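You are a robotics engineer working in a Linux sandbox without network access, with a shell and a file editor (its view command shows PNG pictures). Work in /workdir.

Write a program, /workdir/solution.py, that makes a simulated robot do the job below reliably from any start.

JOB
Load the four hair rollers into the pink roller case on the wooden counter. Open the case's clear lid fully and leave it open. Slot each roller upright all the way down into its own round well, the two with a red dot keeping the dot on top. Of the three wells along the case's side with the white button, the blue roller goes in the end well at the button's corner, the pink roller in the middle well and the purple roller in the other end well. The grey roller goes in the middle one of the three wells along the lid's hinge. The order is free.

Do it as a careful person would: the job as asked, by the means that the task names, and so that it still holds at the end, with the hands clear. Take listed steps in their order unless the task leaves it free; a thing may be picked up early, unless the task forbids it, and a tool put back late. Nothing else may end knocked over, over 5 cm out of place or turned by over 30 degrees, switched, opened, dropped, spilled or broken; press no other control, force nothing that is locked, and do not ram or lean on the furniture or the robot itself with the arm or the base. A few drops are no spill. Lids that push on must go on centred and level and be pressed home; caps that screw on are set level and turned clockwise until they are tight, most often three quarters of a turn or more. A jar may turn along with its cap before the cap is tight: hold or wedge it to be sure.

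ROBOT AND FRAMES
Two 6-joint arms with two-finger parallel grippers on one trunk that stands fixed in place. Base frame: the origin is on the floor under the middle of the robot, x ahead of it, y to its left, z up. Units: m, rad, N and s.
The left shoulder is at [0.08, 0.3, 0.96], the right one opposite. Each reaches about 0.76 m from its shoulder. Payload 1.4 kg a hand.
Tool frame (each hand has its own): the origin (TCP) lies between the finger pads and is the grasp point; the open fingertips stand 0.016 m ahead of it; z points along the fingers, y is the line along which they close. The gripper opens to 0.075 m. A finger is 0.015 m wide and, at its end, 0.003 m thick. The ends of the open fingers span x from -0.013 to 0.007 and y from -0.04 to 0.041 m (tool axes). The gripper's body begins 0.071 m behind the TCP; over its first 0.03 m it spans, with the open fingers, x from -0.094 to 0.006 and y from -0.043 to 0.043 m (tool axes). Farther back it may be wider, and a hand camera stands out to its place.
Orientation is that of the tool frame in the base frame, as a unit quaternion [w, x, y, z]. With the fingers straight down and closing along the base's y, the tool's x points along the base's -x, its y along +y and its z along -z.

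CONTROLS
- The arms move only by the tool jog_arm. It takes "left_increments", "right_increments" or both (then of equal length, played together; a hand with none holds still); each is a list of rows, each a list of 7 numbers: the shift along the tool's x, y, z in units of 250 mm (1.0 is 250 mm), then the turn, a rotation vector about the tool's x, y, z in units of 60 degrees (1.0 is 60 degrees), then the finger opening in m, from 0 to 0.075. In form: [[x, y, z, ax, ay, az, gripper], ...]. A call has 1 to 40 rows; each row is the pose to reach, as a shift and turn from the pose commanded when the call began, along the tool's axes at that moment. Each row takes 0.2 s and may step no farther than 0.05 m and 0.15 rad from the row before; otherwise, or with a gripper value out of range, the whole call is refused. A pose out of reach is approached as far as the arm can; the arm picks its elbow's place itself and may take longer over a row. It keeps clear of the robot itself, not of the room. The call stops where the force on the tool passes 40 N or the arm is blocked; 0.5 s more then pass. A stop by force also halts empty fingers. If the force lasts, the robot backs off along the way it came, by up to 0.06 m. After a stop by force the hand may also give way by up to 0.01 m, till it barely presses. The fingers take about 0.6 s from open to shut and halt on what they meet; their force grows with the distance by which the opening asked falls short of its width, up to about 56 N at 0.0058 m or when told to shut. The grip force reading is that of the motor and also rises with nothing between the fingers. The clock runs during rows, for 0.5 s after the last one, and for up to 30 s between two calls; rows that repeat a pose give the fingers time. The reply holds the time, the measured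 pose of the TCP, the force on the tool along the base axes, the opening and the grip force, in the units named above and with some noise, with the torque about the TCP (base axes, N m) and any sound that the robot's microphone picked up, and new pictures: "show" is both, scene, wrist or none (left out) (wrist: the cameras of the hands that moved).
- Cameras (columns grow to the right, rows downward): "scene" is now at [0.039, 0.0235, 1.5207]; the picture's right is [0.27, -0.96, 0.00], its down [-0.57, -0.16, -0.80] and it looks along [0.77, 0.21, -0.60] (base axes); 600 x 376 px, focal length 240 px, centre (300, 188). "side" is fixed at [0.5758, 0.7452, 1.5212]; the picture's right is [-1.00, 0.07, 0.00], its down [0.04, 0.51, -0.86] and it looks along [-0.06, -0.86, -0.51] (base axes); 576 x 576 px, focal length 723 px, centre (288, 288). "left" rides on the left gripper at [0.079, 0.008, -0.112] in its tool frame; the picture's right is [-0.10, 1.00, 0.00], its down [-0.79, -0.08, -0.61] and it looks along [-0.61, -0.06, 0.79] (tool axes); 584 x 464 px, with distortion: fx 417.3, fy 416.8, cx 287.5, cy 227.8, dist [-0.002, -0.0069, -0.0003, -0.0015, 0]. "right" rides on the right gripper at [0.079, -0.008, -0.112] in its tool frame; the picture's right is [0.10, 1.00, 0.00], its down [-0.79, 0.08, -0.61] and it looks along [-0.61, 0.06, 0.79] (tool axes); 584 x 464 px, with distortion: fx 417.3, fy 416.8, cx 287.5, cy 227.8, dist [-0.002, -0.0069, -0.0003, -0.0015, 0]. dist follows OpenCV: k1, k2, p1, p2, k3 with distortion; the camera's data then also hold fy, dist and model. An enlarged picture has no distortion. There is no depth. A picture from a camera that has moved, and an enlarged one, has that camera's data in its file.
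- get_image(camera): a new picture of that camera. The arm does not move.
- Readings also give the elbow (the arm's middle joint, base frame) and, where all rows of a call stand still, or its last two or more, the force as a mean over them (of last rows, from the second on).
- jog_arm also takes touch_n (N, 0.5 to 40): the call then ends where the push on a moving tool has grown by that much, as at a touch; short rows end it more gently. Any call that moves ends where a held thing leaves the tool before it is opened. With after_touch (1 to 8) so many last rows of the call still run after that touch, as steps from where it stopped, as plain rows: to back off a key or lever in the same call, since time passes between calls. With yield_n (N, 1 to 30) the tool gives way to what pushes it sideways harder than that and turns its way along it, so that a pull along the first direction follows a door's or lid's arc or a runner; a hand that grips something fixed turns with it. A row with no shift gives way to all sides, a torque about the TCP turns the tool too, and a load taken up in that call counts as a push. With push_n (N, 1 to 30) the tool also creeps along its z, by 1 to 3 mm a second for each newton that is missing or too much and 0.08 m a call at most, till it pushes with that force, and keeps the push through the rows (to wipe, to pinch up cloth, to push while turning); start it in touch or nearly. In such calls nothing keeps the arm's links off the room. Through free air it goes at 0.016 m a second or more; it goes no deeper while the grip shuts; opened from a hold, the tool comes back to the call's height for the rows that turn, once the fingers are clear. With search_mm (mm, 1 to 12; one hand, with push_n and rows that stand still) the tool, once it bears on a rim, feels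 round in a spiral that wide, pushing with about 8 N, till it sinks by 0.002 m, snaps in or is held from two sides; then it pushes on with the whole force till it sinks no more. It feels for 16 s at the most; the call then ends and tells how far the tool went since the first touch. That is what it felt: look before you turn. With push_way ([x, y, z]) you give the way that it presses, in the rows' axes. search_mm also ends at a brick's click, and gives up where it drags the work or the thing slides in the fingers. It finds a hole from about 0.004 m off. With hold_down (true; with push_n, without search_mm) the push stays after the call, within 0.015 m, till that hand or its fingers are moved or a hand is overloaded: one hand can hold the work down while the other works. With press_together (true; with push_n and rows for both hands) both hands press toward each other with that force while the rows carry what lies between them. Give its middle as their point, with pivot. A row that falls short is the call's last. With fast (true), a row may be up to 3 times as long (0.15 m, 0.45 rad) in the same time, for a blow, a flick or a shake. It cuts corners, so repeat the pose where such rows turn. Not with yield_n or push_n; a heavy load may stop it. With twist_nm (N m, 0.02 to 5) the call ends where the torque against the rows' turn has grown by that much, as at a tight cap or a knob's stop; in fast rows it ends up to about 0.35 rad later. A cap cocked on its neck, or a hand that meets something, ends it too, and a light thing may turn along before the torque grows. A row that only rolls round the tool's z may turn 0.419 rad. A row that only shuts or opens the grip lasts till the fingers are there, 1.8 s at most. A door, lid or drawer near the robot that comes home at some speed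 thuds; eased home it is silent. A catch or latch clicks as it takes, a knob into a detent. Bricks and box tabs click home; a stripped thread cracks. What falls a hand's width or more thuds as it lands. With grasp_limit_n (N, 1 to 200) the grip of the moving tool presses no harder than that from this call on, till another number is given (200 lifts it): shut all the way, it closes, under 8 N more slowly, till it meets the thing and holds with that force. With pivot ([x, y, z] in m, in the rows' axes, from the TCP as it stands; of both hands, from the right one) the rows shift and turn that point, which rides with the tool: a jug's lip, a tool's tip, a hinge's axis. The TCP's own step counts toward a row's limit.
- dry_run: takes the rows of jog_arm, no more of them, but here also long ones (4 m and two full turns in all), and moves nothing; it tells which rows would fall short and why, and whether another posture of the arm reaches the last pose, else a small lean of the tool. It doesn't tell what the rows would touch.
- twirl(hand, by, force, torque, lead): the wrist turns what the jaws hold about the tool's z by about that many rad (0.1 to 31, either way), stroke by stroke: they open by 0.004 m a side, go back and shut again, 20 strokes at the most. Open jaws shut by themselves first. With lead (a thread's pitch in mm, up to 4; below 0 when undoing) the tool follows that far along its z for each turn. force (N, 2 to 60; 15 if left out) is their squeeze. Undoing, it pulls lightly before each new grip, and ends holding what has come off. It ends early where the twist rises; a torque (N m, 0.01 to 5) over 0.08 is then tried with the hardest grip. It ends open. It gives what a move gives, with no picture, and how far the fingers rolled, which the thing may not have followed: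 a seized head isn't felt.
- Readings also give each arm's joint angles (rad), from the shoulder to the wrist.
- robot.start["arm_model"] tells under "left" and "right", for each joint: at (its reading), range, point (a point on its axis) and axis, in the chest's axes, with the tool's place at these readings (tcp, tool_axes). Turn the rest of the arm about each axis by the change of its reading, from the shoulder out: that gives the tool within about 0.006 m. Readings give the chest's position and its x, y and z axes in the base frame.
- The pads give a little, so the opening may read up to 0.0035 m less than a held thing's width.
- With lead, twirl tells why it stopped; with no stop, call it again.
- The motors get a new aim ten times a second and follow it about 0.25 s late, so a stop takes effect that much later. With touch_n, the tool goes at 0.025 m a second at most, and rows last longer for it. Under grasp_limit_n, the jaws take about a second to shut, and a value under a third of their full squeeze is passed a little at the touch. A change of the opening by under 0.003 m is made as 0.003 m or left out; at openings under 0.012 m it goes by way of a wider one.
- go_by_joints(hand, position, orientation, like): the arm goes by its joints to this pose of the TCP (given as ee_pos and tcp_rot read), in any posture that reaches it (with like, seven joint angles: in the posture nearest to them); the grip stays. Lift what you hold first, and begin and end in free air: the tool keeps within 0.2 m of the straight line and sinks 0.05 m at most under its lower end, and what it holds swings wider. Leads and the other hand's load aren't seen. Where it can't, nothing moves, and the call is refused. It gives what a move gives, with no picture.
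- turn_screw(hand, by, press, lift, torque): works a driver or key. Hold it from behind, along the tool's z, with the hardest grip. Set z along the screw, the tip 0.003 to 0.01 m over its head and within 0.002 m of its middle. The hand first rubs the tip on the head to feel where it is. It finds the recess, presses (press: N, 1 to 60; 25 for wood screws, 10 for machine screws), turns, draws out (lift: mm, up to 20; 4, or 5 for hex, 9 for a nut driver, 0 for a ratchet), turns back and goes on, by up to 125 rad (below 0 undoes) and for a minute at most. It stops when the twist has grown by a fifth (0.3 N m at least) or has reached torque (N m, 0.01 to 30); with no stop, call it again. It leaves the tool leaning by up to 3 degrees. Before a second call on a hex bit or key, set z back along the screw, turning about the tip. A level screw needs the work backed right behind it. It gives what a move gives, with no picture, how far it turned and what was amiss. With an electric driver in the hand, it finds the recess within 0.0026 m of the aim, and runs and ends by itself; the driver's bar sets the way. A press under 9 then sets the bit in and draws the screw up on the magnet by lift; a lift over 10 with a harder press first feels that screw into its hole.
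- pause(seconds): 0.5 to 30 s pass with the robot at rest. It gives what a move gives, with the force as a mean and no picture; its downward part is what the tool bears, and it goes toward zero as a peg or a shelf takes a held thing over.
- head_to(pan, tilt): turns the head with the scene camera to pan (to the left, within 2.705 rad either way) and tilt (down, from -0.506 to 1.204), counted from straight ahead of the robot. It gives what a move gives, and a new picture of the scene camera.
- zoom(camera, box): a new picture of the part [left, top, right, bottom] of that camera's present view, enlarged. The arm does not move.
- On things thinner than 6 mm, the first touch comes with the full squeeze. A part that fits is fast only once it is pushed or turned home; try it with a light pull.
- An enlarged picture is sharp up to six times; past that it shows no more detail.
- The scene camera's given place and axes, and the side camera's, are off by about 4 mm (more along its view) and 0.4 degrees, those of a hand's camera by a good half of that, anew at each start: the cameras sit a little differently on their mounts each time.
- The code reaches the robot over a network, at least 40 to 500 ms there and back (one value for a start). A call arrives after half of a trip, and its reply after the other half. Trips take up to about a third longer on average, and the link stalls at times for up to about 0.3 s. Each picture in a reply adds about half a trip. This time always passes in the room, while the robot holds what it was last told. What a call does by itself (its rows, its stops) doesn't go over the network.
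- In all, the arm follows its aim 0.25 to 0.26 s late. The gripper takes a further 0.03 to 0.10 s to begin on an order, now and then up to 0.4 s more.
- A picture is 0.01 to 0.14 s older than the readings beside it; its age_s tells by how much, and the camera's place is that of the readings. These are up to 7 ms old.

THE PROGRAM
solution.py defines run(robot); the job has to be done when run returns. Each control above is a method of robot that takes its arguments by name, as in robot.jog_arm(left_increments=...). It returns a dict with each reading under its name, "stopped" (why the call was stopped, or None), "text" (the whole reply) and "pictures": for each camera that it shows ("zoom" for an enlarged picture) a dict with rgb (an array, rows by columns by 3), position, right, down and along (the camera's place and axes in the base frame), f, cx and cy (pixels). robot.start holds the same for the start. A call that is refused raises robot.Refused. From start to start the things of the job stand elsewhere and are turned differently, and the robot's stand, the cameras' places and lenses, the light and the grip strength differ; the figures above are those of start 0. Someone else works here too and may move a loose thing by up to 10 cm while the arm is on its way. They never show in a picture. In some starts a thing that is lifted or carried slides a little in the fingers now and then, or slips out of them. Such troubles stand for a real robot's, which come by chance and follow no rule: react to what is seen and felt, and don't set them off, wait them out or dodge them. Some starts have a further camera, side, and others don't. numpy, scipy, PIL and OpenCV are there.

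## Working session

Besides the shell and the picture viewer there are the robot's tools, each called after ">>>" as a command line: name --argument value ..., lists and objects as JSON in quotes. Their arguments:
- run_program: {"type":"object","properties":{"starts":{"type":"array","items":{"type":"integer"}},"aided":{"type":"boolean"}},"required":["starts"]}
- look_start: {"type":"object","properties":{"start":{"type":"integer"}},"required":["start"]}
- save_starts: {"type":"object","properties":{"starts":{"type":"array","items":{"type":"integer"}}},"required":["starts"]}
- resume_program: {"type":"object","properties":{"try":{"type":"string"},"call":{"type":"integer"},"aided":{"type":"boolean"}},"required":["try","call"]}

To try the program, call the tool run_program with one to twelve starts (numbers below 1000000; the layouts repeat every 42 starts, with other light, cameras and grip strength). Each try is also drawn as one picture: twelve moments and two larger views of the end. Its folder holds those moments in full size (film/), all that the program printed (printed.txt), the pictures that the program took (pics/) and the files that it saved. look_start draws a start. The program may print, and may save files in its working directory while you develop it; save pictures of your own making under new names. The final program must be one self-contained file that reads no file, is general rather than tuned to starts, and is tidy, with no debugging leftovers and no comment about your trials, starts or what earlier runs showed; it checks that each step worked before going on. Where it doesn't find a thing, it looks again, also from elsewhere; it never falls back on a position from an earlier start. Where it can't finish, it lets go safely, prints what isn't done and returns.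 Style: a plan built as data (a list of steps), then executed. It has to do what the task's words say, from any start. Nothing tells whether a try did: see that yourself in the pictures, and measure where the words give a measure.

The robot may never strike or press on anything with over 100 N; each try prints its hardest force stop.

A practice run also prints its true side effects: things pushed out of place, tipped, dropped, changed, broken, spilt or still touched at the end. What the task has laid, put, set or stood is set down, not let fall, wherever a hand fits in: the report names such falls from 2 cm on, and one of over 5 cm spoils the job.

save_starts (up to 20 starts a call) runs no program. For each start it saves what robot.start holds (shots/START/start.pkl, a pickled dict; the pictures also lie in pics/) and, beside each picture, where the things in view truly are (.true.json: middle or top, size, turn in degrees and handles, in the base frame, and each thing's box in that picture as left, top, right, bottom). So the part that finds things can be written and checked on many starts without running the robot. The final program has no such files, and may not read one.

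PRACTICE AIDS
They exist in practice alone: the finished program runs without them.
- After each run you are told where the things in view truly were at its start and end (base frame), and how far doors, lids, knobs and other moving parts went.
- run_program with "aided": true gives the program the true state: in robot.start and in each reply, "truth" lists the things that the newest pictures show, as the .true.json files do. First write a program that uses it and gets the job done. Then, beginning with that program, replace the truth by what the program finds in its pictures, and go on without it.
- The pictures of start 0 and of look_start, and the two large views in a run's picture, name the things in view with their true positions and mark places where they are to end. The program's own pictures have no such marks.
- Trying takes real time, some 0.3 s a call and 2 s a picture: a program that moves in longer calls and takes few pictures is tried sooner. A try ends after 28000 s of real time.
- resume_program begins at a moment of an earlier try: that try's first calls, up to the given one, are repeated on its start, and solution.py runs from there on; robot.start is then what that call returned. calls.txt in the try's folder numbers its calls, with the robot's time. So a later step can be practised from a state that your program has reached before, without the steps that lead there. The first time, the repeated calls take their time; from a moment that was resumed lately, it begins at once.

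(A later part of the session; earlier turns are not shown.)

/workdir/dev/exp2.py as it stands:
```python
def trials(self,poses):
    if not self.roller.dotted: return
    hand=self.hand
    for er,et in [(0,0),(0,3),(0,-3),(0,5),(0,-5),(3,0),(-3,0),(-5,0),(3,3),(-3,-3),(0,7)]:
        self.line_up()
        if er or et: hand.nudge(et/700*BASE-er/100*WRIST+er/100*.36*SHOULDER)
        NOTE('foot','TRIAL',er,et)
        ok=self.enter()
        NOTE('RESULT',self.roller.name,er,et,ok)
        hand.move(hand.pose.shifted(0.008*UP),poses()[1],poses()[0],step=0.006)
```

```bash
cd /workdir && ls -la . src dev runs && wc -l src/*.py dev/rec.py dev/exp2.py && cat dev/build.sh
```

```text
.:
total 104
drwxr-xr-x  9 agent agent  4096 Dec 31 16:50 .
drwxr-xr-x 22 root  root   4096 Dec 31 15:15 ..
drwxr-xr-x  2 agent agent  4096 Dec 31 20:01 dev
drwxr-xr-x  2 agent agent  4096 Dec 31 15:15 pics
drwxr-xr-x 16 agent agent  4096 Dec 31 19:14 runs
drwxr-xr-x 34 agent agent  4096 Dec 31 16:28 shots
-rw-r--r--  1 agent agent 68551 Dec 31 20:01 solution.py
drwxr-xr-x  2 agent agent  4096 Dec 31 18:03 src
drwxr-xr-x  3 agent agent  4096 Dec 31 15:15 start0
drwxr-xr-x  2 agent agent  4096 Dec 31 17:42 view

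dev:
total 6800
drwxr-xr-x 2 agent agent    4096 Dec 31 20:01 .
drwxr-xr-x 9 agent agent    4096 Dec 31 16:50 ..
-rw-r--r-- 1 agent agent    2229 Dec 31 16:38 base.py
-rw-r--r-- 1 agent agent     171 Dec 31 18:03 build.sh
-rw-r--r-- 1 agent agent 6738736 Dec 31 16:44 cal1.pkl
-rw-r--r-- 1 agent agent    1146 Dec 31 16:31 e1.py
-rw-r--r-- 1 agent agent    1338 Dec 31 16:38 e2.py
-rw-r--r-- 1 agent agent    2592 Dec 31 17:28 e3.py
-rw-r--r-- 1 agent agent    5560 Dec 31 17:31 e4.py
-rw-r--r-- 1 agent agent    1586 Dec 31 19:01 exp1.py
-rw-r--r-- 1 agent agent     462 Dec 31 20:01 exp2.py
-rw-r--r-- 1 agent agent    2474 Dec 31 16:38 kin.py
-rw-r--r-- 1 agent agent    2571 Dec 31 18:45 lib.py
-rw-r--r-- 1 agent agent     807 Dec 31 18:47 mkexp.py
-rw-r--r-- 1 agent agent     542 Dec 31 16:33 mont.py
-rw-r--r-- 1 agent agent    2423 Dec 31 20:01 rec.py
-rw-r--r-- 1 agent agent    3115 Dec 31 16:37 rims0.py
-rw-r--r-- 1 agent agent   63472 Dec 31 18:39 sol_008.py
-rw-r--r-- 1 agent agent     779 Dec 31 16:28 summ.py
-rw-r--r-- 1 agent agent     333 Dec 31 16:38 t1.py
-rw-r--r-- 1 agent agent    1832 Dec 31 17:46 t10.py
-rw-r--r-- 1 agent agent    2197 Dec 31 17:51 t11.py
-rw-r--r-- 1 agent agent    1529 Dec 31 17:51 t12.py
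-rw-r--r-- 1 agent agent    1654 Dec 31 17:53 t13.py
-rw-r--r-- 1 agent agent     490 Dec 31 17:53 t14.py
-rw-r--r-- 1 agent agent    1210 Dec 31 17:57 t15.py
-rw-r--r-- 1 agent agent     880 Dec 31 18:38 t16.py
-rw-r--r-- 1 agent agent     570 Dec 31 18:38 t17.py
-rw-r--r-- 1 agent agent    1176 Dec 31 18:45 t18.py
-rw-r--r-- 1 agent agent     547 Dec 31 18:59 t19.py
-rw-r--r-- 1 agent agent    1073 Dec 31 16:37 t2.py
-rw-r--r-- 1 agent agent     531 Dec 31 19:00 t20.py
-rw-r--r-- 1 agent agent     950 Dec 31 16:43 t3.py
-rw-r--r-- 1 agent agent     683 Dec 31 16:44 t4.py
-rw-r--r-- 1 agent agent    1665 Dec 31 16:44 t5.py
-rw-r--r-- 1 agent agent    2515 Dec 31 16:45 t6.py
-rw-r--r-- 1 agent agent    1590 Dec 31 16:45 t7.py
-rw-r--r-- 1 agent agent     487 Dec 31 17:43 t8.py
-rw-r--r-- 1 agent agent    2313 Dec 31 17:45 t9.py

runs:
total 64
drwxr-xr-x 16 agent agent 4096 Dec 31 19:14 .
drwxr-xr-x  9 agent agent 4096 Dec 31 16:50 ..
drwxr-xr-x  4 agent agent 4096 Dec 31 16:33 003_start0
drwxr-xr-x  4 agent agent 4096 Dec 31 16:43 004_start0
drwxr-xr-x  4 agent agent 4096 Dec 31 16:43 004_start3
drwxr-xr-x  4 agent agent 4096 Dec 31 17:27 005_start0
drwxr-xr-x  4 agent agent 4096 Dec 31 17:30 006_start0
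drwxr-xr-x  4 agent agent 4096 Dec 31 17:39 007_start0
drwxr-xr-x  4 agent agent 4096 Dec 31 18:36 008_start0
drwxr-xr-x  4 agent agent 4096 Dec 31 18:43 009_start0
drwxr-xr-x  4 agent agent 4096 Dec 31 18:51 010_start0
drwxr-xr-x  4 agent agent 4096 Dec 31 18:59 011_start0
drwxr-xr-x  4 agent agent 4096 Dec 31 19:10 012_start0
drwxr-xr-x  4 agent agent 4096 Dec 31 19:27 013_start0
drwxr-xr-x  4 agent agent 4096 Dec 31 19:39 013_start1
drwxr-xr-x  4 agent agent 4096 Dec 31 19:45 013_start2

src:
total 80
drwxr-xr-x 2 agent agent  4096 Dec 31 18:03 .
drwxr-xr-x 9 agent agent  4096 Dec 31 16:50 ..
-rw-r--r-- 1 agent agent  2580 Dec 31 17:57 a_head.py
-rw-r--r-- 1 agent agent 10314 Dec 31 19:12 b_arm.py
-rw-r--r-- 1 agent agent 17615 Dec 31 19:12 c_pic.py
-rw-r--r-- 1 agent agent 15389 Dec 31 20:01 d_plan.py
-rw-r--r-- 1 agent agent 19768 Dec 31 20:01 e_job.py
   89 src/a_head.py
  204 src/b_arm.py
  343 src/c_pic.py
  322 src/d_plan.py
  380 src/e_job.py
   50 dev/rec.py
   10 dev/exp2.py
 1398 total
cd /workdir; cat src/a_head.py src/b_arm.py src/c_pic.py src/d_plan.py src/e_job.py dev/rec.py > solution.py; python -c "import ast;ast.parse(open('solution.py').read())"
```

```bash
cd /workdir && cat src/a_head.py src/b_arm.py
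```

```text
"""Open the roller case and stand each of the four hair rollers in its well.

The head camera finds the case and the rollers. Each arm is calibrated against the six metal rims of the wells,
which its hand camera sees. The plan is a list of steps; each step is checked when it has run, and what is left
is planned anew from a fresh look.
"""
import itertools
from dataclasses import dataclass, replace
from functools import cache, cached_property
from operator import itemgetter

import cv2
import numpy as np
from scipy.optimize import least_squares
from scipy.spatial.transform import Rotation

UP = np.array([0.0, 0.0, 1.0])
OPEN = 0.075


class Failed(Exception):
    """A step did not have the effect that it should have had."""


# ---------------------------------------------------------------- geometry

def unit(v):
    return v / np.linalg.norm(v, axis=-1, keepdims=True)


def turn(vector):
    return cv2.Rodrigues(np.asarray(vector, float))[0]


def turn_vector(matrix):
    return Rotation.from_matrix(matrix).as_rotvec()


def heading(degrees):
    return np.array([np.cos(np.radians(degrees)), np.sin(np.radians(degrees)), 0.0])


def tool_axes(azimuth, pitch, roll=0.0):
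    """Fingers swung up from straight down by pitch, towards azimuth, then rolled; all in degrees."""
    a, p, r = np.radians([azimuth, pitch, roll])
    return turn([0, 0, a]) @ turn([0, -p, 0]) @ np.diag([-1.0, 1.0, -1.0]) @ turn([0, 0, r])


@dataclass
class Pose:
    p: np.ndarray
    R: np.ndarray

    def __matmul__(self, other):
        return Pose(self.p + self.R @ other.p, self.R @ other.R)

    def inverse(self):
        return Pose(-self.R.T @ self.p, self.R.T)

    def out(self, local):
        return np.asarray(local) @ self.R.T + self.p

    def into(self, world):
        return (np.asarray(world) - self.p) @ self.R

    def shifted(self, shift):
        return Pose(self.p + shift, self.R)

    def nudged(self, twist):
        return Pose(self.p + twist[:3], turn(twist[3:6]) @ self.R)

    def minus(self, other):
        return np.r_[self.p - other.p, turn_vector(self.R @ other.R.T)]


def between(a, b, step, angle_step):
    """Poses on the straight way from a to b, b included."""
    twist = b.minus(a)
    count = int(max(1, np.ceil(np.linalg.norm(twist[:3]) / step), np.ceil(np.linalg.norm(twist[3:]) / angle_step)))
    return [a.nudged(twist * i / count) for i in range(1, count + 1)]



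def grid(*axes):
    return np.array(list(itertools.product(*axes)), float)


def span(limit, step):
    return np.linspace(-limit, limit, 2 * round(limit / step) + 1)

# ---------------------------------------------------------------- arms

JOINTS = [0, 1, 3, 4, 5, 6]
BASE, SHOULDER, WRIST = np.eye(6)[[0, 1, 3]]
FRICTION_LAG = np.array([0.003, 0.0135, 0.0085, 0.008, 0.006, 0.0055])
BACKLASH = np.array([0.002, 0.0, 0.0, 0.0, 0.0015, 0.0018])
# Expected size of: six joint offsets, shift and tilt of the arm's foot, shift and turn of the camera's mount.
ERROR_SIZE = np.r_[0.012, 0.02, 0.02, 0.06, 0.04, 0.05, 0.015, 0.012, 0.006, 0.01, 0.012, [0.0025] * 3, [0.004] * 3]


class Kinematics:
    """Forward and inverse kinematics of one arm, from the model that the robot gives."""

    def __init__(self, start, side):
        model, chest = start["arm_model"][side], np.array(start["chest position"])
        self.at, self.limits = np.array(model["at"])[JOINTS], np.array(model["range"])[JOINTS]
        self.points, self.axes = np.array(model["point"])[JOINTS] + chest, unit(np.array(model["axis"])[JOINTS])
        self.home = Pose(np.array(model["tcp"]) + chest, Rotation.from_matrix(np.array(model["tool_axes"]).T).as_matrix())
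        points, axes = self.points, self.axes
        wrist = points[5] + axes[5] * (np.cross(points[4] - points[5], axes[4]) @ np.cross(axes[5], axes[4]))
        self.wrist = self.home.into(wrist)
        self.links = np.linalg.norm(np.diff([points[1], points[2], points[3], wrist], axis=0), axis=1)
        self.foot = np.r_[points[0, :2], points[1, 2]]
        self.shoulder = np.linalg.norm(points[1] - self.foot)
        self.signs = np.sign([axes[0, 2], 1, 1, 1, -axes[4] @ self.home.R[:, 0], axes[5] @ self.home.R[:, 2]])
        self.zeros = np.zeros(6)
        self.zeros = self.at - self.solve(self.home)[0]

    def solve(self, pose):
        """Joint angles for a pose, and how much of the arm's length is left over."""
        w = pose.out(self.wrist) - self.foot
        azimuth = np.arctan2(w[1], w[0])
        c, s = np.cos(azimuth), np.sin(azimuth)
        x, y, z = pose.R.T @ np.array([[c, -s, 0], [s, c, 0], [0, 0, 1]])
        slope = np.arctan2(z[2], z[0])
        upper, fore, hand = self.links
        a, b = np.hypot(w[0], w[1]) - self.shoulder - hand * np.cos(slope), w[2] - hand * np.sin(slope)
        span = np.hypot(a, b)
        bend = np.arccos(np.clip((span ** 2 - upper ** 2 - fore ** 2) / (2 * upper * fore), -1, 1))
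        lift = np.arctan2(b, a) + np.arctan2(fore * np.sin(bend), upper + fore * np.cos(bend))
        level = np.array([z[2], 0, -z[0]])
        angles = [azimuth, -lift, bend, lift - bend - slope, np.arcsin(np.clip(z[1], -1, 1)),
                  np.arctan2(-y @ level, x @ level)]
        return self.zeros + self.signs * angles, upper + fore - span

    def forward(self, joints):
        p, R = np.zeros(3), np.eye(3)
        for point, axis, angle in zip(self.points, self.axes, joints - self.at):
            step = turn(axis * angle)
            p, R = p + R @ (point - step @ point), R @ step
        return Pose(p, R) @ self.home


class Hand:
    """One arm with its gripper and camera. It is told true poses and makes up for reading errors and friction."""

    def __init__(self, robot, side):
        self.robot, self.side = robot, side
        self.outward = 1 if side == "left" else -1
        self.model = Kinematics(robot.start, side)
        self.errors = np.zeros(len(ERROR_SIZE))
        self.fixes = []
        self.slack = np.zeros(6)
        self.opening = OPEN
        self.joints = self.mount = None
        self.note(robot.start)
        self.restart()

    def note(self, reply):
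        w, x, y, z = reply[self.side + "_tcp_rot"]
        self.reading = Pose(np.array(reply[self.side + "_ee_pos"]), Rotation.from_quat([x, y, z, w]).as_matrix())
        joints = self.model.solve(self.reading)[0]
        if self.joints is not None:
            self.slack = np.clip(self.slack - (joints - self.joints), -BACKLASH, BACKLASH)
        self.joints = joints
        self.gap = reply[self.side + "_finger_gap"]

    def restart(self):
        """Take the command to be where the arm is. Drift is what the friction model leaves unexplained."""
        self.command, self.trailing, self.lead, self.drift = self.reading, self.joints, np.zeros(6), np.zeros(6)

    # -- calibration

    def foot_error(self, errors):
        tilt = turn([errors[9], errors[10], 0])
        return Pose(self.model.foot - tilt @ self.model.foot + errors[6:9], tilt)

    def true_pose(self, joints, slack=0.0, errors=None):
        errors = self.errors if errors is None else errors
        return self.foot_error(errors) @ self.model.forward(joints + slack + errors[:6])

    def true_mount(self, errors=None):
        return self.mount.nudged((self.errors if errors is None else errors)[11:])

    @property
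    def pose(self):
        return self.true_pose(self.joints, self.slack)

    @property
    def camera(self):
        return self.pose @ self.true_mount()

    def learn(self, camera):
        """Take in where the hand camera was seen to be, and fit the arm's errors to all such fixes."""
        lever = np.eye(6)
        lever[:3, 3:] = np.cross(np.eye(3), 0.15 * camera.R[:, 2])
        noise = lever @ np.diag(np.r_[[0.0009] * 3, [0.0032] * 3] ** 2) @ lever.T
        self.fixes.append((self.joints, self.slack, camera, np.linalg.cholesky(np.linalg.inv(noise)).T))

        def misfit(x):
            errors = x * ERROR_SIZE
            mount = self.true_mount(errors)
            parts = [w @ (self.true_pose(q, slack, errors) @ mount).minus(seen) for q, slack, seen, w in self.fixes]
            at_home = self.true_pose(self.model.at, 0.0, errors).p - self.model.home.p
            return np.concatenate(parts + [x, at_home / 0.007])

        self.errors = least_squares(misfit, self.errors / ERROR_SIZE, max_nfev=6).x * ERROR_SIZE

    def joints_for(self, pose):
        joints, spare = self.model.solve(self.foot_error(self.errors).inverse() @ pose)
        return joints - self.errors[:6], spare

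    def spare_reach(self, pose):
        """How much of the arm's length is left over at a pose; below zero where a joint can't get there."""
        joints, spare = self.joints_for(pose)
        room = np.minimum(joints - self.model.limits[:, 0], self.model.limits[:, 1] - joints)
        return spare if room.min() > 0.08 else -1.0

    def azimuth_to(self, point):
        return np.degrees(np.arctan2(*(point - self.model.foot)[1::-1]))

    # -- motion

    @property
    def aim(self):
        """Where the hand would be if nothing held it back."""
        return self.true_pose(self.trailing, self.slack).nudged(self.drift)

    def swivelled(self, pose, lift, nod=0.0):
        """Where a pose goes if the wrist alone nods down by an angle, and the shoulder alone makes it so much higher."""
        joints = self.joints_for(pose)[0] + nod * WRIST
        low = self.true_pose(joints).p
        lever = np.linalg.norm((low - self.model.foot)[:2]) - self.model.shoulder
        return self.true_pose(joints - (pose.p[2] + lift - low[2]) / lever * SHOULDER)

    def move(self, *waypoints, opening=None, step=0.025, touching=False):
        """Go through true poses in straight lines, by at most one step in a row."""
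        if opening is not None:
            self.opening = opening
        poses = [self.aim]
        for pose in waypoints:
            poses += between(poses[-1], pose, step / 2, 2 * step)
        path = np.array([self.joints_for(pose.nudged(-self.drift))[0] for pose in poses])
        moved = np.linalg.norm(np.diff([pose.p for pose in poses], axis=0), axis=1)
        self.follow(path, np.maximum(moved, np.abs(np.diff(path, axis=0)).max(1) / 5) / step, touching)

    def nudge(self, turns, touching=False):
        """Turn some joints a little. Friction holds the others still, which keeps the motion exact."""
        self.follow(self.trailing + self.slack + np.outer([0, 1], turns), [np.abs(turns / (0.02 - 0.012 * SHOULDER)).max()], touching)

    def follow(self, path, lengths, touching):
        """Lead the joints along a path whose pieces take so many rows, slowing down at the end."""
        rows = np.cumsum(np.r_[0, np.add(lengths, 1e-6)])
        left = np.r_[0, np.cumsum(np.minimum(np.arange(1, rows[-1] + 5) / 4, 1))]
        times = rows[-1] - left[left < rows[-1]][::-1]
        commands, slack = [self.command], self.slack
        for wanted in np.transpose([np.interp(times, rows, joint) for joint in path.T]):
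            slack = np.clip(slack - 8 * (wanted - slack - self.trailing), -BACKLASH, BACKLASH)
            self.lead = np.clip(self.lead + 8 * (wanted - slack - self.trailing), -FRICTION_LAG, FRICTION_LAG)
            joints = np.clip(wanted - slack + self.lead, *(self.model.limits + [0.04, -0.04]).T)
            self.trailing = np.clip(self.trailing, joints - FRICTION_LAG, joints + FRICTION_LAG)
            commands += between(commands[-1], self.model.forward(joints), 0.048, 0.145)
        self.lead = joints - self.trailing
        commands = commands[1:] + commands[-1:]
        for first in range(0, len(commands), 40):
            self.jog(commands[first:first + 40])
        if not touching:
            self.drift = 0.6 * self.drift + 0.4 * self.reading.minus(self.model.forward(self.trailing))

    def jog(self, commands, **options):
        rows = [[*map(float, np.r_[d.p / 0.25, turn_vector(d.R) / np.radians(60), self.opening])]
                for d in (self.command.inverse() @ command for command in commands)]
        reply = self.robot.jog_arm(**{self.side + "_increments": rows}, **options)
        self.note(reply)
        self.command = commands[-1]
        if reply["stopped"] or "out of reach" in reply["text"]:
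            self.restart()
            raise Failed(f"the {self.side} arm stopped short ({reply['stopped'] or 'out of reach'})")

    def settle(self, pose, tolerance=0.0025):
        for _ in range(3):
            if np.linalg.norm(self.pose.p - pose.p) > tolerance:
                self.move(pose, step=0.006)

    def grip(self, opening, **options):
        self.opening = opening
        self.jog([self.command] * 3, **options)

    def look(self):
        picture = Picture(self.robot.get_image(camera=self.side)["pictures"][self.side])
        self.mount = self.mount or self.reading.inverse() @ picture.pose
        picture.pose = self.camera
        return picture
```

```bash
cd /workdir && cat src/c_pic.py
```

```text
# ---------------------------------------------------------------- the things of the job

# The case's frame lies on the counter under the middle of the wells; x runs from the button's side to the hinge.
WELLS = np.array([[x, y] for x in (-0.026, 0.026) for y in (-0.06, 0.0, 0.06)])
WELL_RADIUS, RIM_RADIUS, FLOOR, RIM = 0.0205, 0.0215, 0.035, 0.057
DEPTH = RIM - FLOOR
BUTTON = np.array([-0.072, -0.05, 0.018])
HINGE = np.array([0.062, 0.0, 0.11])
LID_STOP = 105.0
# Boxes as (middle, half size). The lid's frame lies on the hinge.
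CASE_BOXES = [((0, 0, 0.0175), (0.067, 0.105, 0.0175)), ((0, 0, 0.046), (0.048, 0.082, 0.011)),
              ((0.063, 0, 0.055), (0.004, 0.1, 0.055)), (BUTTON, (0.006, 0.008, 0.008))]
TAB = ((-0.135, 0, -0.037), (0.005, 0.02, 0.002))
LID_BOXES = [((-0.0645, 0, 0), (0.0645, 0.11, 0.002)), ((-0.128, 0, -0.036), (0.001, 0.11, 0.036)), TAB,
             ((-0.0645, 0.109, -0.036), (0.0645, 0.001, 0.036)), ((-0.0645, -0.109, -0.036), (0.0645, 0.001, 0.036))]
LENGTH, RIB_DEPTH = 0.06, 0.001
PINK, WOOD = 5.0, -62.0


@dataclass(frozen=True)
class Roller:
    """A roller's frame lies in its middle, with z towards the end that belongs on top."""
    name: str
    radius: float
    ribs: int
    hue: float | None
    dotted: bool
    well: tuple


ROLLERS = [Roller("grey", 0.018, 7, None, True, (0.026, 0.0)),
           Roller("pink", 0.015, 6, PINK, False, (-0.026, 0.0)),
           Roller("blue", 0.017, 6, 155.0, False, (-0.026, -0.06)),
           Roller("purple", 0.018, 7, 52.0, True, (-0.026, 0.06))]


def lid_frame(case, angle):
    return case @ Pose(HINGE, turn([0, np.radians(angle), 0]))


def along_axis(centre, axis):
    """A frame whose z is the given axis, turned from upright by the shortest way."""
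    side = np.cross(UP, axis) + [1e-9, 0, 0]
    return Pose(np.asarray(centre, float), turn(unit(side) * np.arccos(np.clip(axis[2], -1, 1))))


# ---------------------------------------------------------------- pictures

class Picture:
    """A camera picture with the best known pose of its camera."""

    def __init__(self, data):
        self.data, self.rgb = data, np.asarray(data["rgb"])
        axes = np.array([data["right"], data["down"], data["along"]]).T
        self.pose = Pose(np.array(data["position"], float), Rotation.from_matrix(axes).as_matrix())
        self.height, self.width = self.rgb.shape[:2]
        self.scale = np.array([data["f"], data.get("fy", data["f"])])
        self.centre = np.array([data["cx"], data["cy"]])
        self.smooth = cv2.GaussianBlur(self.rgb.astype(np.float32), (0, 0), 0.7)
        self.log = np.log(self.smooth + 10)
        self.likenesses = {}

    def project(self, points):
        local = self.pose.into(points)
        depth = np.maximum(local[..., 2], 0.01)
        x, y = local[..., 0] / depth, local[..., 1] / depth
        if self.data.get("dist") is not None:
            k1, k2, p1, p2, k3 = self.data["dist"]
            r2 = np.minimum(x * x + y * y, 1.5)
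            gain = 1 + r2 * (k1 + r2 * (k2 + r2 * k3))
            x, y = (x * gain + 2 * p1 * x * y + p2 * (r2 + 2 * x * x),
                    y * gain + p1 * (r2 + 2 * y * y) + 2 * p2 * x * y)
        return self.centre + self.scale * np.stack([x, y], -1)

    def on_level(self, pixels, height):
        flat = (np.asarray(pixels, float) - self.centre) / self.scale
        rays = np.concatenate([flat, np.ones_like(flat[..., :1])], -1) @ self.pose.R.T
        return self.pose.p + rays * ((height - self.pose.p[2]) / np.minimum(rays[..., 2:], -1e-3))

    def shows(self, pixels, border=2):
        return ((pixels > border) & (pixels < [self.width - 1 - border, self.height - 1 - border])).all(-1)

    def pixels_per_metre(self, point):
        return self.scale[0] / max(self.pose.into(point)[2], 0.05)

    def likeness(self, hue):
        """How much every pixel looks like a hue in degrees, or like grey if there is none."""
        if hue not in self.likenesses:
            red, blue = self.log[..., 0] - self.log[..., 1], self.log[..., 2] - self.log[..., 1] + 0.05
            colourful = np.clip((np.hypot(red, blue) - 0.17) / 0.1, 0, 1)
            apart = (np.degrees(np.arctan2(blue, red)) - (hue or 0) + 180) % 360 - 180
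            self.likenesses[hue] = 1 - colourful if hue is None else np.clip((32 - np.abs(apart)) / 12, 0, 1) * colourful
        return self.likenesses[hue]

    def contrast(self, points, others):
        change = sample(self.log, self.project(points)) - sample(self.log, self.project(others))
        return 1 - np.exp(-(change ** 2).sum(-1) / 0.08)

    def borders(self, hue, inner, outer):
        """How much the picture looks as if a thing of this hue ended between each inner and outer point."""
        pixels = self.project(inner)
        inside, outside = sample(self.likeness(hue), pixels), sample(self.likeness(hue), self.project(outer))
        return inside * (1 - 0.3 * outside) * self.contrast(inner, outer) * self.shows(pixels)


def sample(image, pixels):
    """Interpolated values of an image; beyond its border they are those of the border."""
    flat = np.asarray(pixels, np.float32).reshape(-1, 2)
    padded = np.resize(flat, (len(flat) // 1000 + 1, 1000, 2))
    values = cv2.remap(image, padded, None, cv2.INTER_LINEAR, borderMode=cv2.BORDER_REPLICATE)
    return values.reshape(-1, *image.shape[2:])[:len(flat)].reshape(np.shape(pixels)[:-1] + image.shape[2:])


def swung(pose, twist, pivot):
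    R = turn(twist[3:])
    return Pose(pivot + twist[:3] + R @ (pose.p - pivot), R @ pose.R)


def snap(picture, expected, spread, pivot, start, curve, strength, reaches):
    """Pull a thing's curves on to the marks that they make in a picture.

    The thing lies near the expected pose; spread is the matrix that makes a typical twist about the pivot of six
    numbers of size one. curve(pose) gives points and tangents in the thing's frame, and strength(pixels, normals)
    tells how clear a mark is, from 1 upward for a good one. Returns the pose and which points found their marks.
    """
    def posed(x):
        return swung(expected, spread @ x, pivot)

    x, found = np.array(start, float), np.zeros(0, bool)
    for reach in reaches:
        pose = posed(x)
        points, tangents = curve(pose)
        pixels = picture.project(pose.out(points))
        ways = picture.project(pose.out(points + 1e-4 * tangents)) - pixels
        normals = unit(ways[:, ::-1] * [1, -1] + 1e-12)
        offsets = np.arange(-reach, reach + 0.01, 0.25)
        marks = strength(pixels[:, None] + offsets[:, None] * normals[:, None], normals[:, None])
        best = (np.minimum(marks, 3 + 0.1 * marks) * (1 - 0.3 * (offsets / reach) ** 2)).argmax(1)
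        for _ in range(4):
            near = np.clip(best[:, None] + [0, -1, 1], 0, len(offsets) - 1)
            best = near[np.arange(len(best)), np.take_along_axis(marks, near, 1).argmax(1)]
        clear = marks[np.arange(len(best)), best]
        used = (best > 0) & (best < len(offsets) - 1) & (clear > 0.25) & picture.shows(pixels)
        weights = used * np.sqrt(np.clip(clear, 0, 1))
        targets = pixels + offsets[best, None] * normals

        def apart(x):
            return ((picture.project(posed(x).out(points)) - targets) * normals).sum(1)

        def misfit(x):
            errors = apart(x) / max(0.5, reach / 6)
            return np.r_[weights * np.sign(errors) * np.sqrt(np.log1p(errors ** 2)), 0.7 * x]

        x = least_squares(misfit, x, max_nfev=8).x
        found = used & (np.abs(apart(x)) < 1.0)
    return posed(x), found


# ---------------------------------------------------------------- finding the case

def rim_curves(_pose=None):
    angles = np.tile(np.arange(48) * np.pi / 24, len(WELLS))
    outward = np.c_[np.cos(angles), np.sin(angles), 0 * angles]
    return np.c_[WELLS.repeat(48, 0), 0 * angles + RIM] + RIM_RADIUS * outward, np.cross(UP, outward)


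def fit_case(picture, expected, spread, pivot, trials, shift):
    """The case's pose from the bright rims of its wells, and the share of the rims that shows.

    Each trial (six numbers, as for snap) is slid over the picture by up to so many pixels; the best is refined.
    """
    points = rim_curves()[0]
    width = 0.0018 * picture.pixels_per_metre(expected.out(RIM * UP))
    green = np.log(picture.rgb[..., 1].astype(np.float32) + 20)
    fine = cv2.GaussianBlur(green, (0, 0), max(0.6, 0.3 * width))
    ridges = fine - cv2.GaussianBlur(green, (0, 0), max(1.8, 1.2 * width))
    coarse = cv2.GaussianBlur(np.clip(ridges, 0, 0.08), (0, 0), 1.5)
    coarse = cv2.copyMakeBorder(coarse - cv2.GaussianBlur(coarse, (0, 0), 8), *[shift] * 4, cv2.BORDER_CONSTANT)
    best = (-np.inf,)
    for trial in trials:
        pixels = picture.project(swung(expected, spread @ trial, pivot).out(points))
        shown = picture.shows(pixels)
        template = np.zeros(green.shape, np.float32)
        np.add.at(template, tuple(np.round(pixels[shown]).astype(int).T[::-1]), 1)
        _, score, _, corner = cv2.minMaxLoc(cv2.matchTemplate(coarse, template, cv2.TM_CCORR))
        if score > best[0]:
            best = (score, trial, shown, pixels[shown] + corner - shift)
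    _, trial, shown, targets = best

    def misfit(x):
        return np.r_[(picture.project(swung(expected, spread @ x, pivot).out(points[shown])) - targets).ravel() / 5, x]

    def strength(pixels, normals):
        flanks = [sample(fine, pixels + side * max(2.0, 1.3 * width) * normals) for side in (-1, 1)]
        return sample(ridges, pixels) / 0.1 * (sample(fine, pixels) > np.maximum(*flanks))

    pose, found = snap(picture, expected, spread, pivot, least_squares(misfit, trial).x, rim_curves, strength,
                       (6, 4, 3, 2, 2))
    return pose, found.mean()


# ---------------------------------------------------------------- finding the rollers

def outline(roller, centres, axes, eye, grown=0.0, count=14):
    """Points on the outlines of rollers seen from the eye, and the tangents there."""
    centres, axes = np.atleast_2d(centres)[:, None], np.atleast_2d(axes)[:, None]
    ahead = ((eye - centres) * axes).sum(-1, keepdims=True)
    across = eye - centres - ahead * axes + 1e-9
    towards, sideways = unit(across), np.cross(axes, unit(across))
    limb = np.arccos(np.clip(roller.radius / np.linalg.norm(across, axis=-1, keepdims=True), 0, 1))
    steps = ((np.arange(count) + 0.5) / count * 2 - 1)[:, None]
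    points, tangents = [], []
    for side in (-1, 1):
        radius = roller.radius - RIB_DEPTH * np.abs(roller.ribs * (steps + 1) % 2 - 1) + grown
        points.append(centres + steps * LENGTH / 2 * axes + radius * (np.cos(limb) * towards + side * np.sin(limb) * sideways))
        tangents.append(axes + 0 * steps)
        facing = side * ahead > LENGTH / 2
        angles = np.where(facing, np.pi + (np.pi - limb) * steps, limb * steps)
        radius = roller.radius - RIB_DEPTH + grown
        points.append(centres + side * (LENGTH / 2 + grown) * axes
                      + radius * (np.cos(angles) * towards + np.sin(angles) * sideways))
        tangents.append(np.cos(angles) * sideways - np.sin(angles) * towards)
    return np.concatenate(points, 1), np.concatenate(tangents, 1)


def outline_scores(picture, roller, centres, axes, above=-np.inf, band=0.002):
    """For each of many poses, how well the picture shows the roller there, from 0 to 1."""
    scores = [np.zeros(0)]
    for first in range(0, len(centres), 4000):
        part = slice(first, first + 4000)
        inner, outer = (outline(roller, centres[part], axes[part], picture.pose.p, grown, 8)[0]
                        for grown in (-band, band))
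        counted = inner[..., 2] > above
        scores.append((picture.borders(roller.hue, inner, outer) * counted).sum(1) / np.maximum(counted.sum(1), 1))
    return np.concatenate(scores)


def fit_roller(picture, roller, expected, spread, trials=(), above=-np.inf):
    """A roller's pose from its outline above some height, and the share of that outline that shows.

    The fit starts from the expected pose and from the best few of the trials; spread and trials are as for snap.
    """
    density = picture.pixels_per_metre(expected.p)
    starts = [np.zeros(6)]
    if len(trials):
        twists = trials @ spread.T
        centres, axes = expected.p + twists[:, :3], Rotation.from_rotvec(twists[:, 3:]).apply(expected.R[:, 2])
        scores = outline_scores(picture, roller, centres, axes, above)
        leading = np.argsort(-scores)[:300]
        scores[leading] += outline_scores(picture, roller, centres[leading], axes[leading], above, 0.001)
        for _ in range(3):
            starts.append(trials[scores.argmax()])
            scores[np.linalg.norm((twists - twists[scores.argmax()]) * [1, 1, 1, 0.03, 0.03, 0.03], axis=1) < 0.004] = -1

    def curve(pose):
        points, tangents = outline(roller, np.zeros(3), UP, pose.into(picture.pose.p), count=28)
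        heights = pose.out(points[0])[:, 2]
        kept = heights > min(above, np.median(heights))
        return points[0, kept], tangents[0, kept]

    def strength(pixels, normals):
        before, after = (sample(picture.smooth, pixels + side * 0.8 * normals) for side in (-1, 1))
        step = np.linalg.norm(after - before, axis=-1) / (2.4 * np.sqrt(before.mean((1, 2))[:, None] + 10))
        away = (pixels - pixels.mean((0, 1))).mean(1, keepdims=True)
        outward = normals * np.sign((away * normals).sum(-1, keepdims=True))
        return step * sample(picture.likeness(roller.hue), pixels - max(2, density / 1000) * outward)

    reaches = [max(1.5, round(reach * density)) for reach in (0.003, 0.002, 0.0012, 0.0008)]
    fits = [snap(picture, expected, spread, expected.p, start, curve, strength, reaches) for start in starts]
    shares = np.array([found.mean() for _, found in fits])
    best = (shares + 0.05 * (np.arange(len(fits)) == 0)).argmax()
    return fits[best][0], shares[best]


def end_marks(picture, roller, pose):
    """How clearly the end that faces the camera shows as an end, and how red its middle is."""
    eye = pose.into(picture.pose.p)
    end = np.sign(eye[2]) * LENGTH / 2 * UP
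    around = np.array([heading(np.degrees(np.arctan2(eye[1], eye[0])) + angle) for angle in range(-60, 300, 30)])
    middle, ring = end + 0.002 * around, end + (roller.radius - 0.0028) * around
    wall = 0.9 * end + roller.radius * around[:5]
    marks = picture.contrast(pose.out(middle), pose.out(ring)).mean() + picture.contrast(pose.out(ring[:5]), pose.out(wall)).mean()
    log = sample(picture.log, picture.project(pose.out(middle)))
    return marks / 2, np.median(log[:, 0] - np.maximum(log[:, 1], log[:, 2]))


def best_resting(picture, roller, centres, axes, spread):
    """The likeliest of many resting poses, refined and with its dotted end told, and its score."""
    scores = outline_scores(picture, roller, centres, axes)
    best = (None, 0.0)
    for _ in range(3):
        if len(scores) and scores.max() > 0.3:
            first = scores.argmax()
            pose, share = fit_roller(picture, roller, along_axis(centres[first], axes[first]), spread)
            marks, red = end_marks(picture, roller, pose)
            if roller.dotted and (red > 0.45) != (pose.into(picture.pose.p)[2] > 0):
                pose = along_axis(pose.p, -pose.R[:, 2])
            score = 0.4 * share + 0.4 * outline_scores(picture, roller, [pose.p], [pose.R[:, 2]])[0] + 0.2 * marks
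            best = max(best, (pose, score), key=lambda found: found[1])
            scores[np.linalg.norm(centres - centres[first], axis=1) < 0.008] = 0
    return best


def candidates(picture, roller, spots, height, axes):
    """All pairs of a spot that has the roller's colour at this height and an axis."""
    centres = spots + height * UP
    blur = 0.005 * picture.pixels_per_metre(centres.mean(0))
    pixels = picture.project(centres)
    coloured = sample(cv2.GaussianBlur(picture.likeness(roller.hue), (0, 0), blur), pixels) > 0.55
    centres = centres[coloured & picture.shows(pixels)]
    return centres.repeat(len(axes), 0), np.tile(axes, (len(centres), 1))


def find_standing(picture, roller, spots):
    return best_resting(picture, roller, *candidates(picture, roller, spots, LENGTH / 2, [UP]),
                        np.diag([0.004, 0.004, 0.0005, 0.005, 0.005, 0]))


def find_lying(picture, roller, spots):
    axes = [heading(angle) for angle in range(0, 180, 12)]
    return best_resting(picture, roller, *candidates(picture, roller, spots[::2], roller.radius, axes),
                        np.diag([0.004, 0.004, 0.0005, 0.005, 0.005, 0.15]))


def lid_angle(picture, case):
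    """The lid's angle from where its pink tab shows, and how clearly it does."""
    angles, scores = np.arange(-1, LID_STOP + 3, 0.5), []
    middle, half = np.array(TAB)
    for angle in angles:
        lid = lid_frame(case, angle)
        up = unit(np.cross(lid.into(picture.pose.p) - middle, [0, 1, 0]))
        height = np.abs(up) @ half
        marks = []
        for grown in (-0.0018, 0.0018):
            sides = grid([-height - grown, height + grown], span(0.015, 0.006))
            ends = grid(span(height / 2, height / 2), [-half[1] - grown, half[1] + grown])
            marks.append(lid.out(middle + np.r_[sides, ends] @ [up, [0, 1, 0]]))
        votes = picture.borders(PINK, *marks)
        scores.append(np.prod([part.mean() + 0.02 for part in np.split(votes, [(len(votes) - 6) // 2, len(votes) - 6])]) ** (1 / 3))
    scores = np.convolve(scores, [0.25, 0.5, 0.25], "same")
    return float(np.clip(angles[scores.argmax()], 0, LID_STOP)), scores.max()
```

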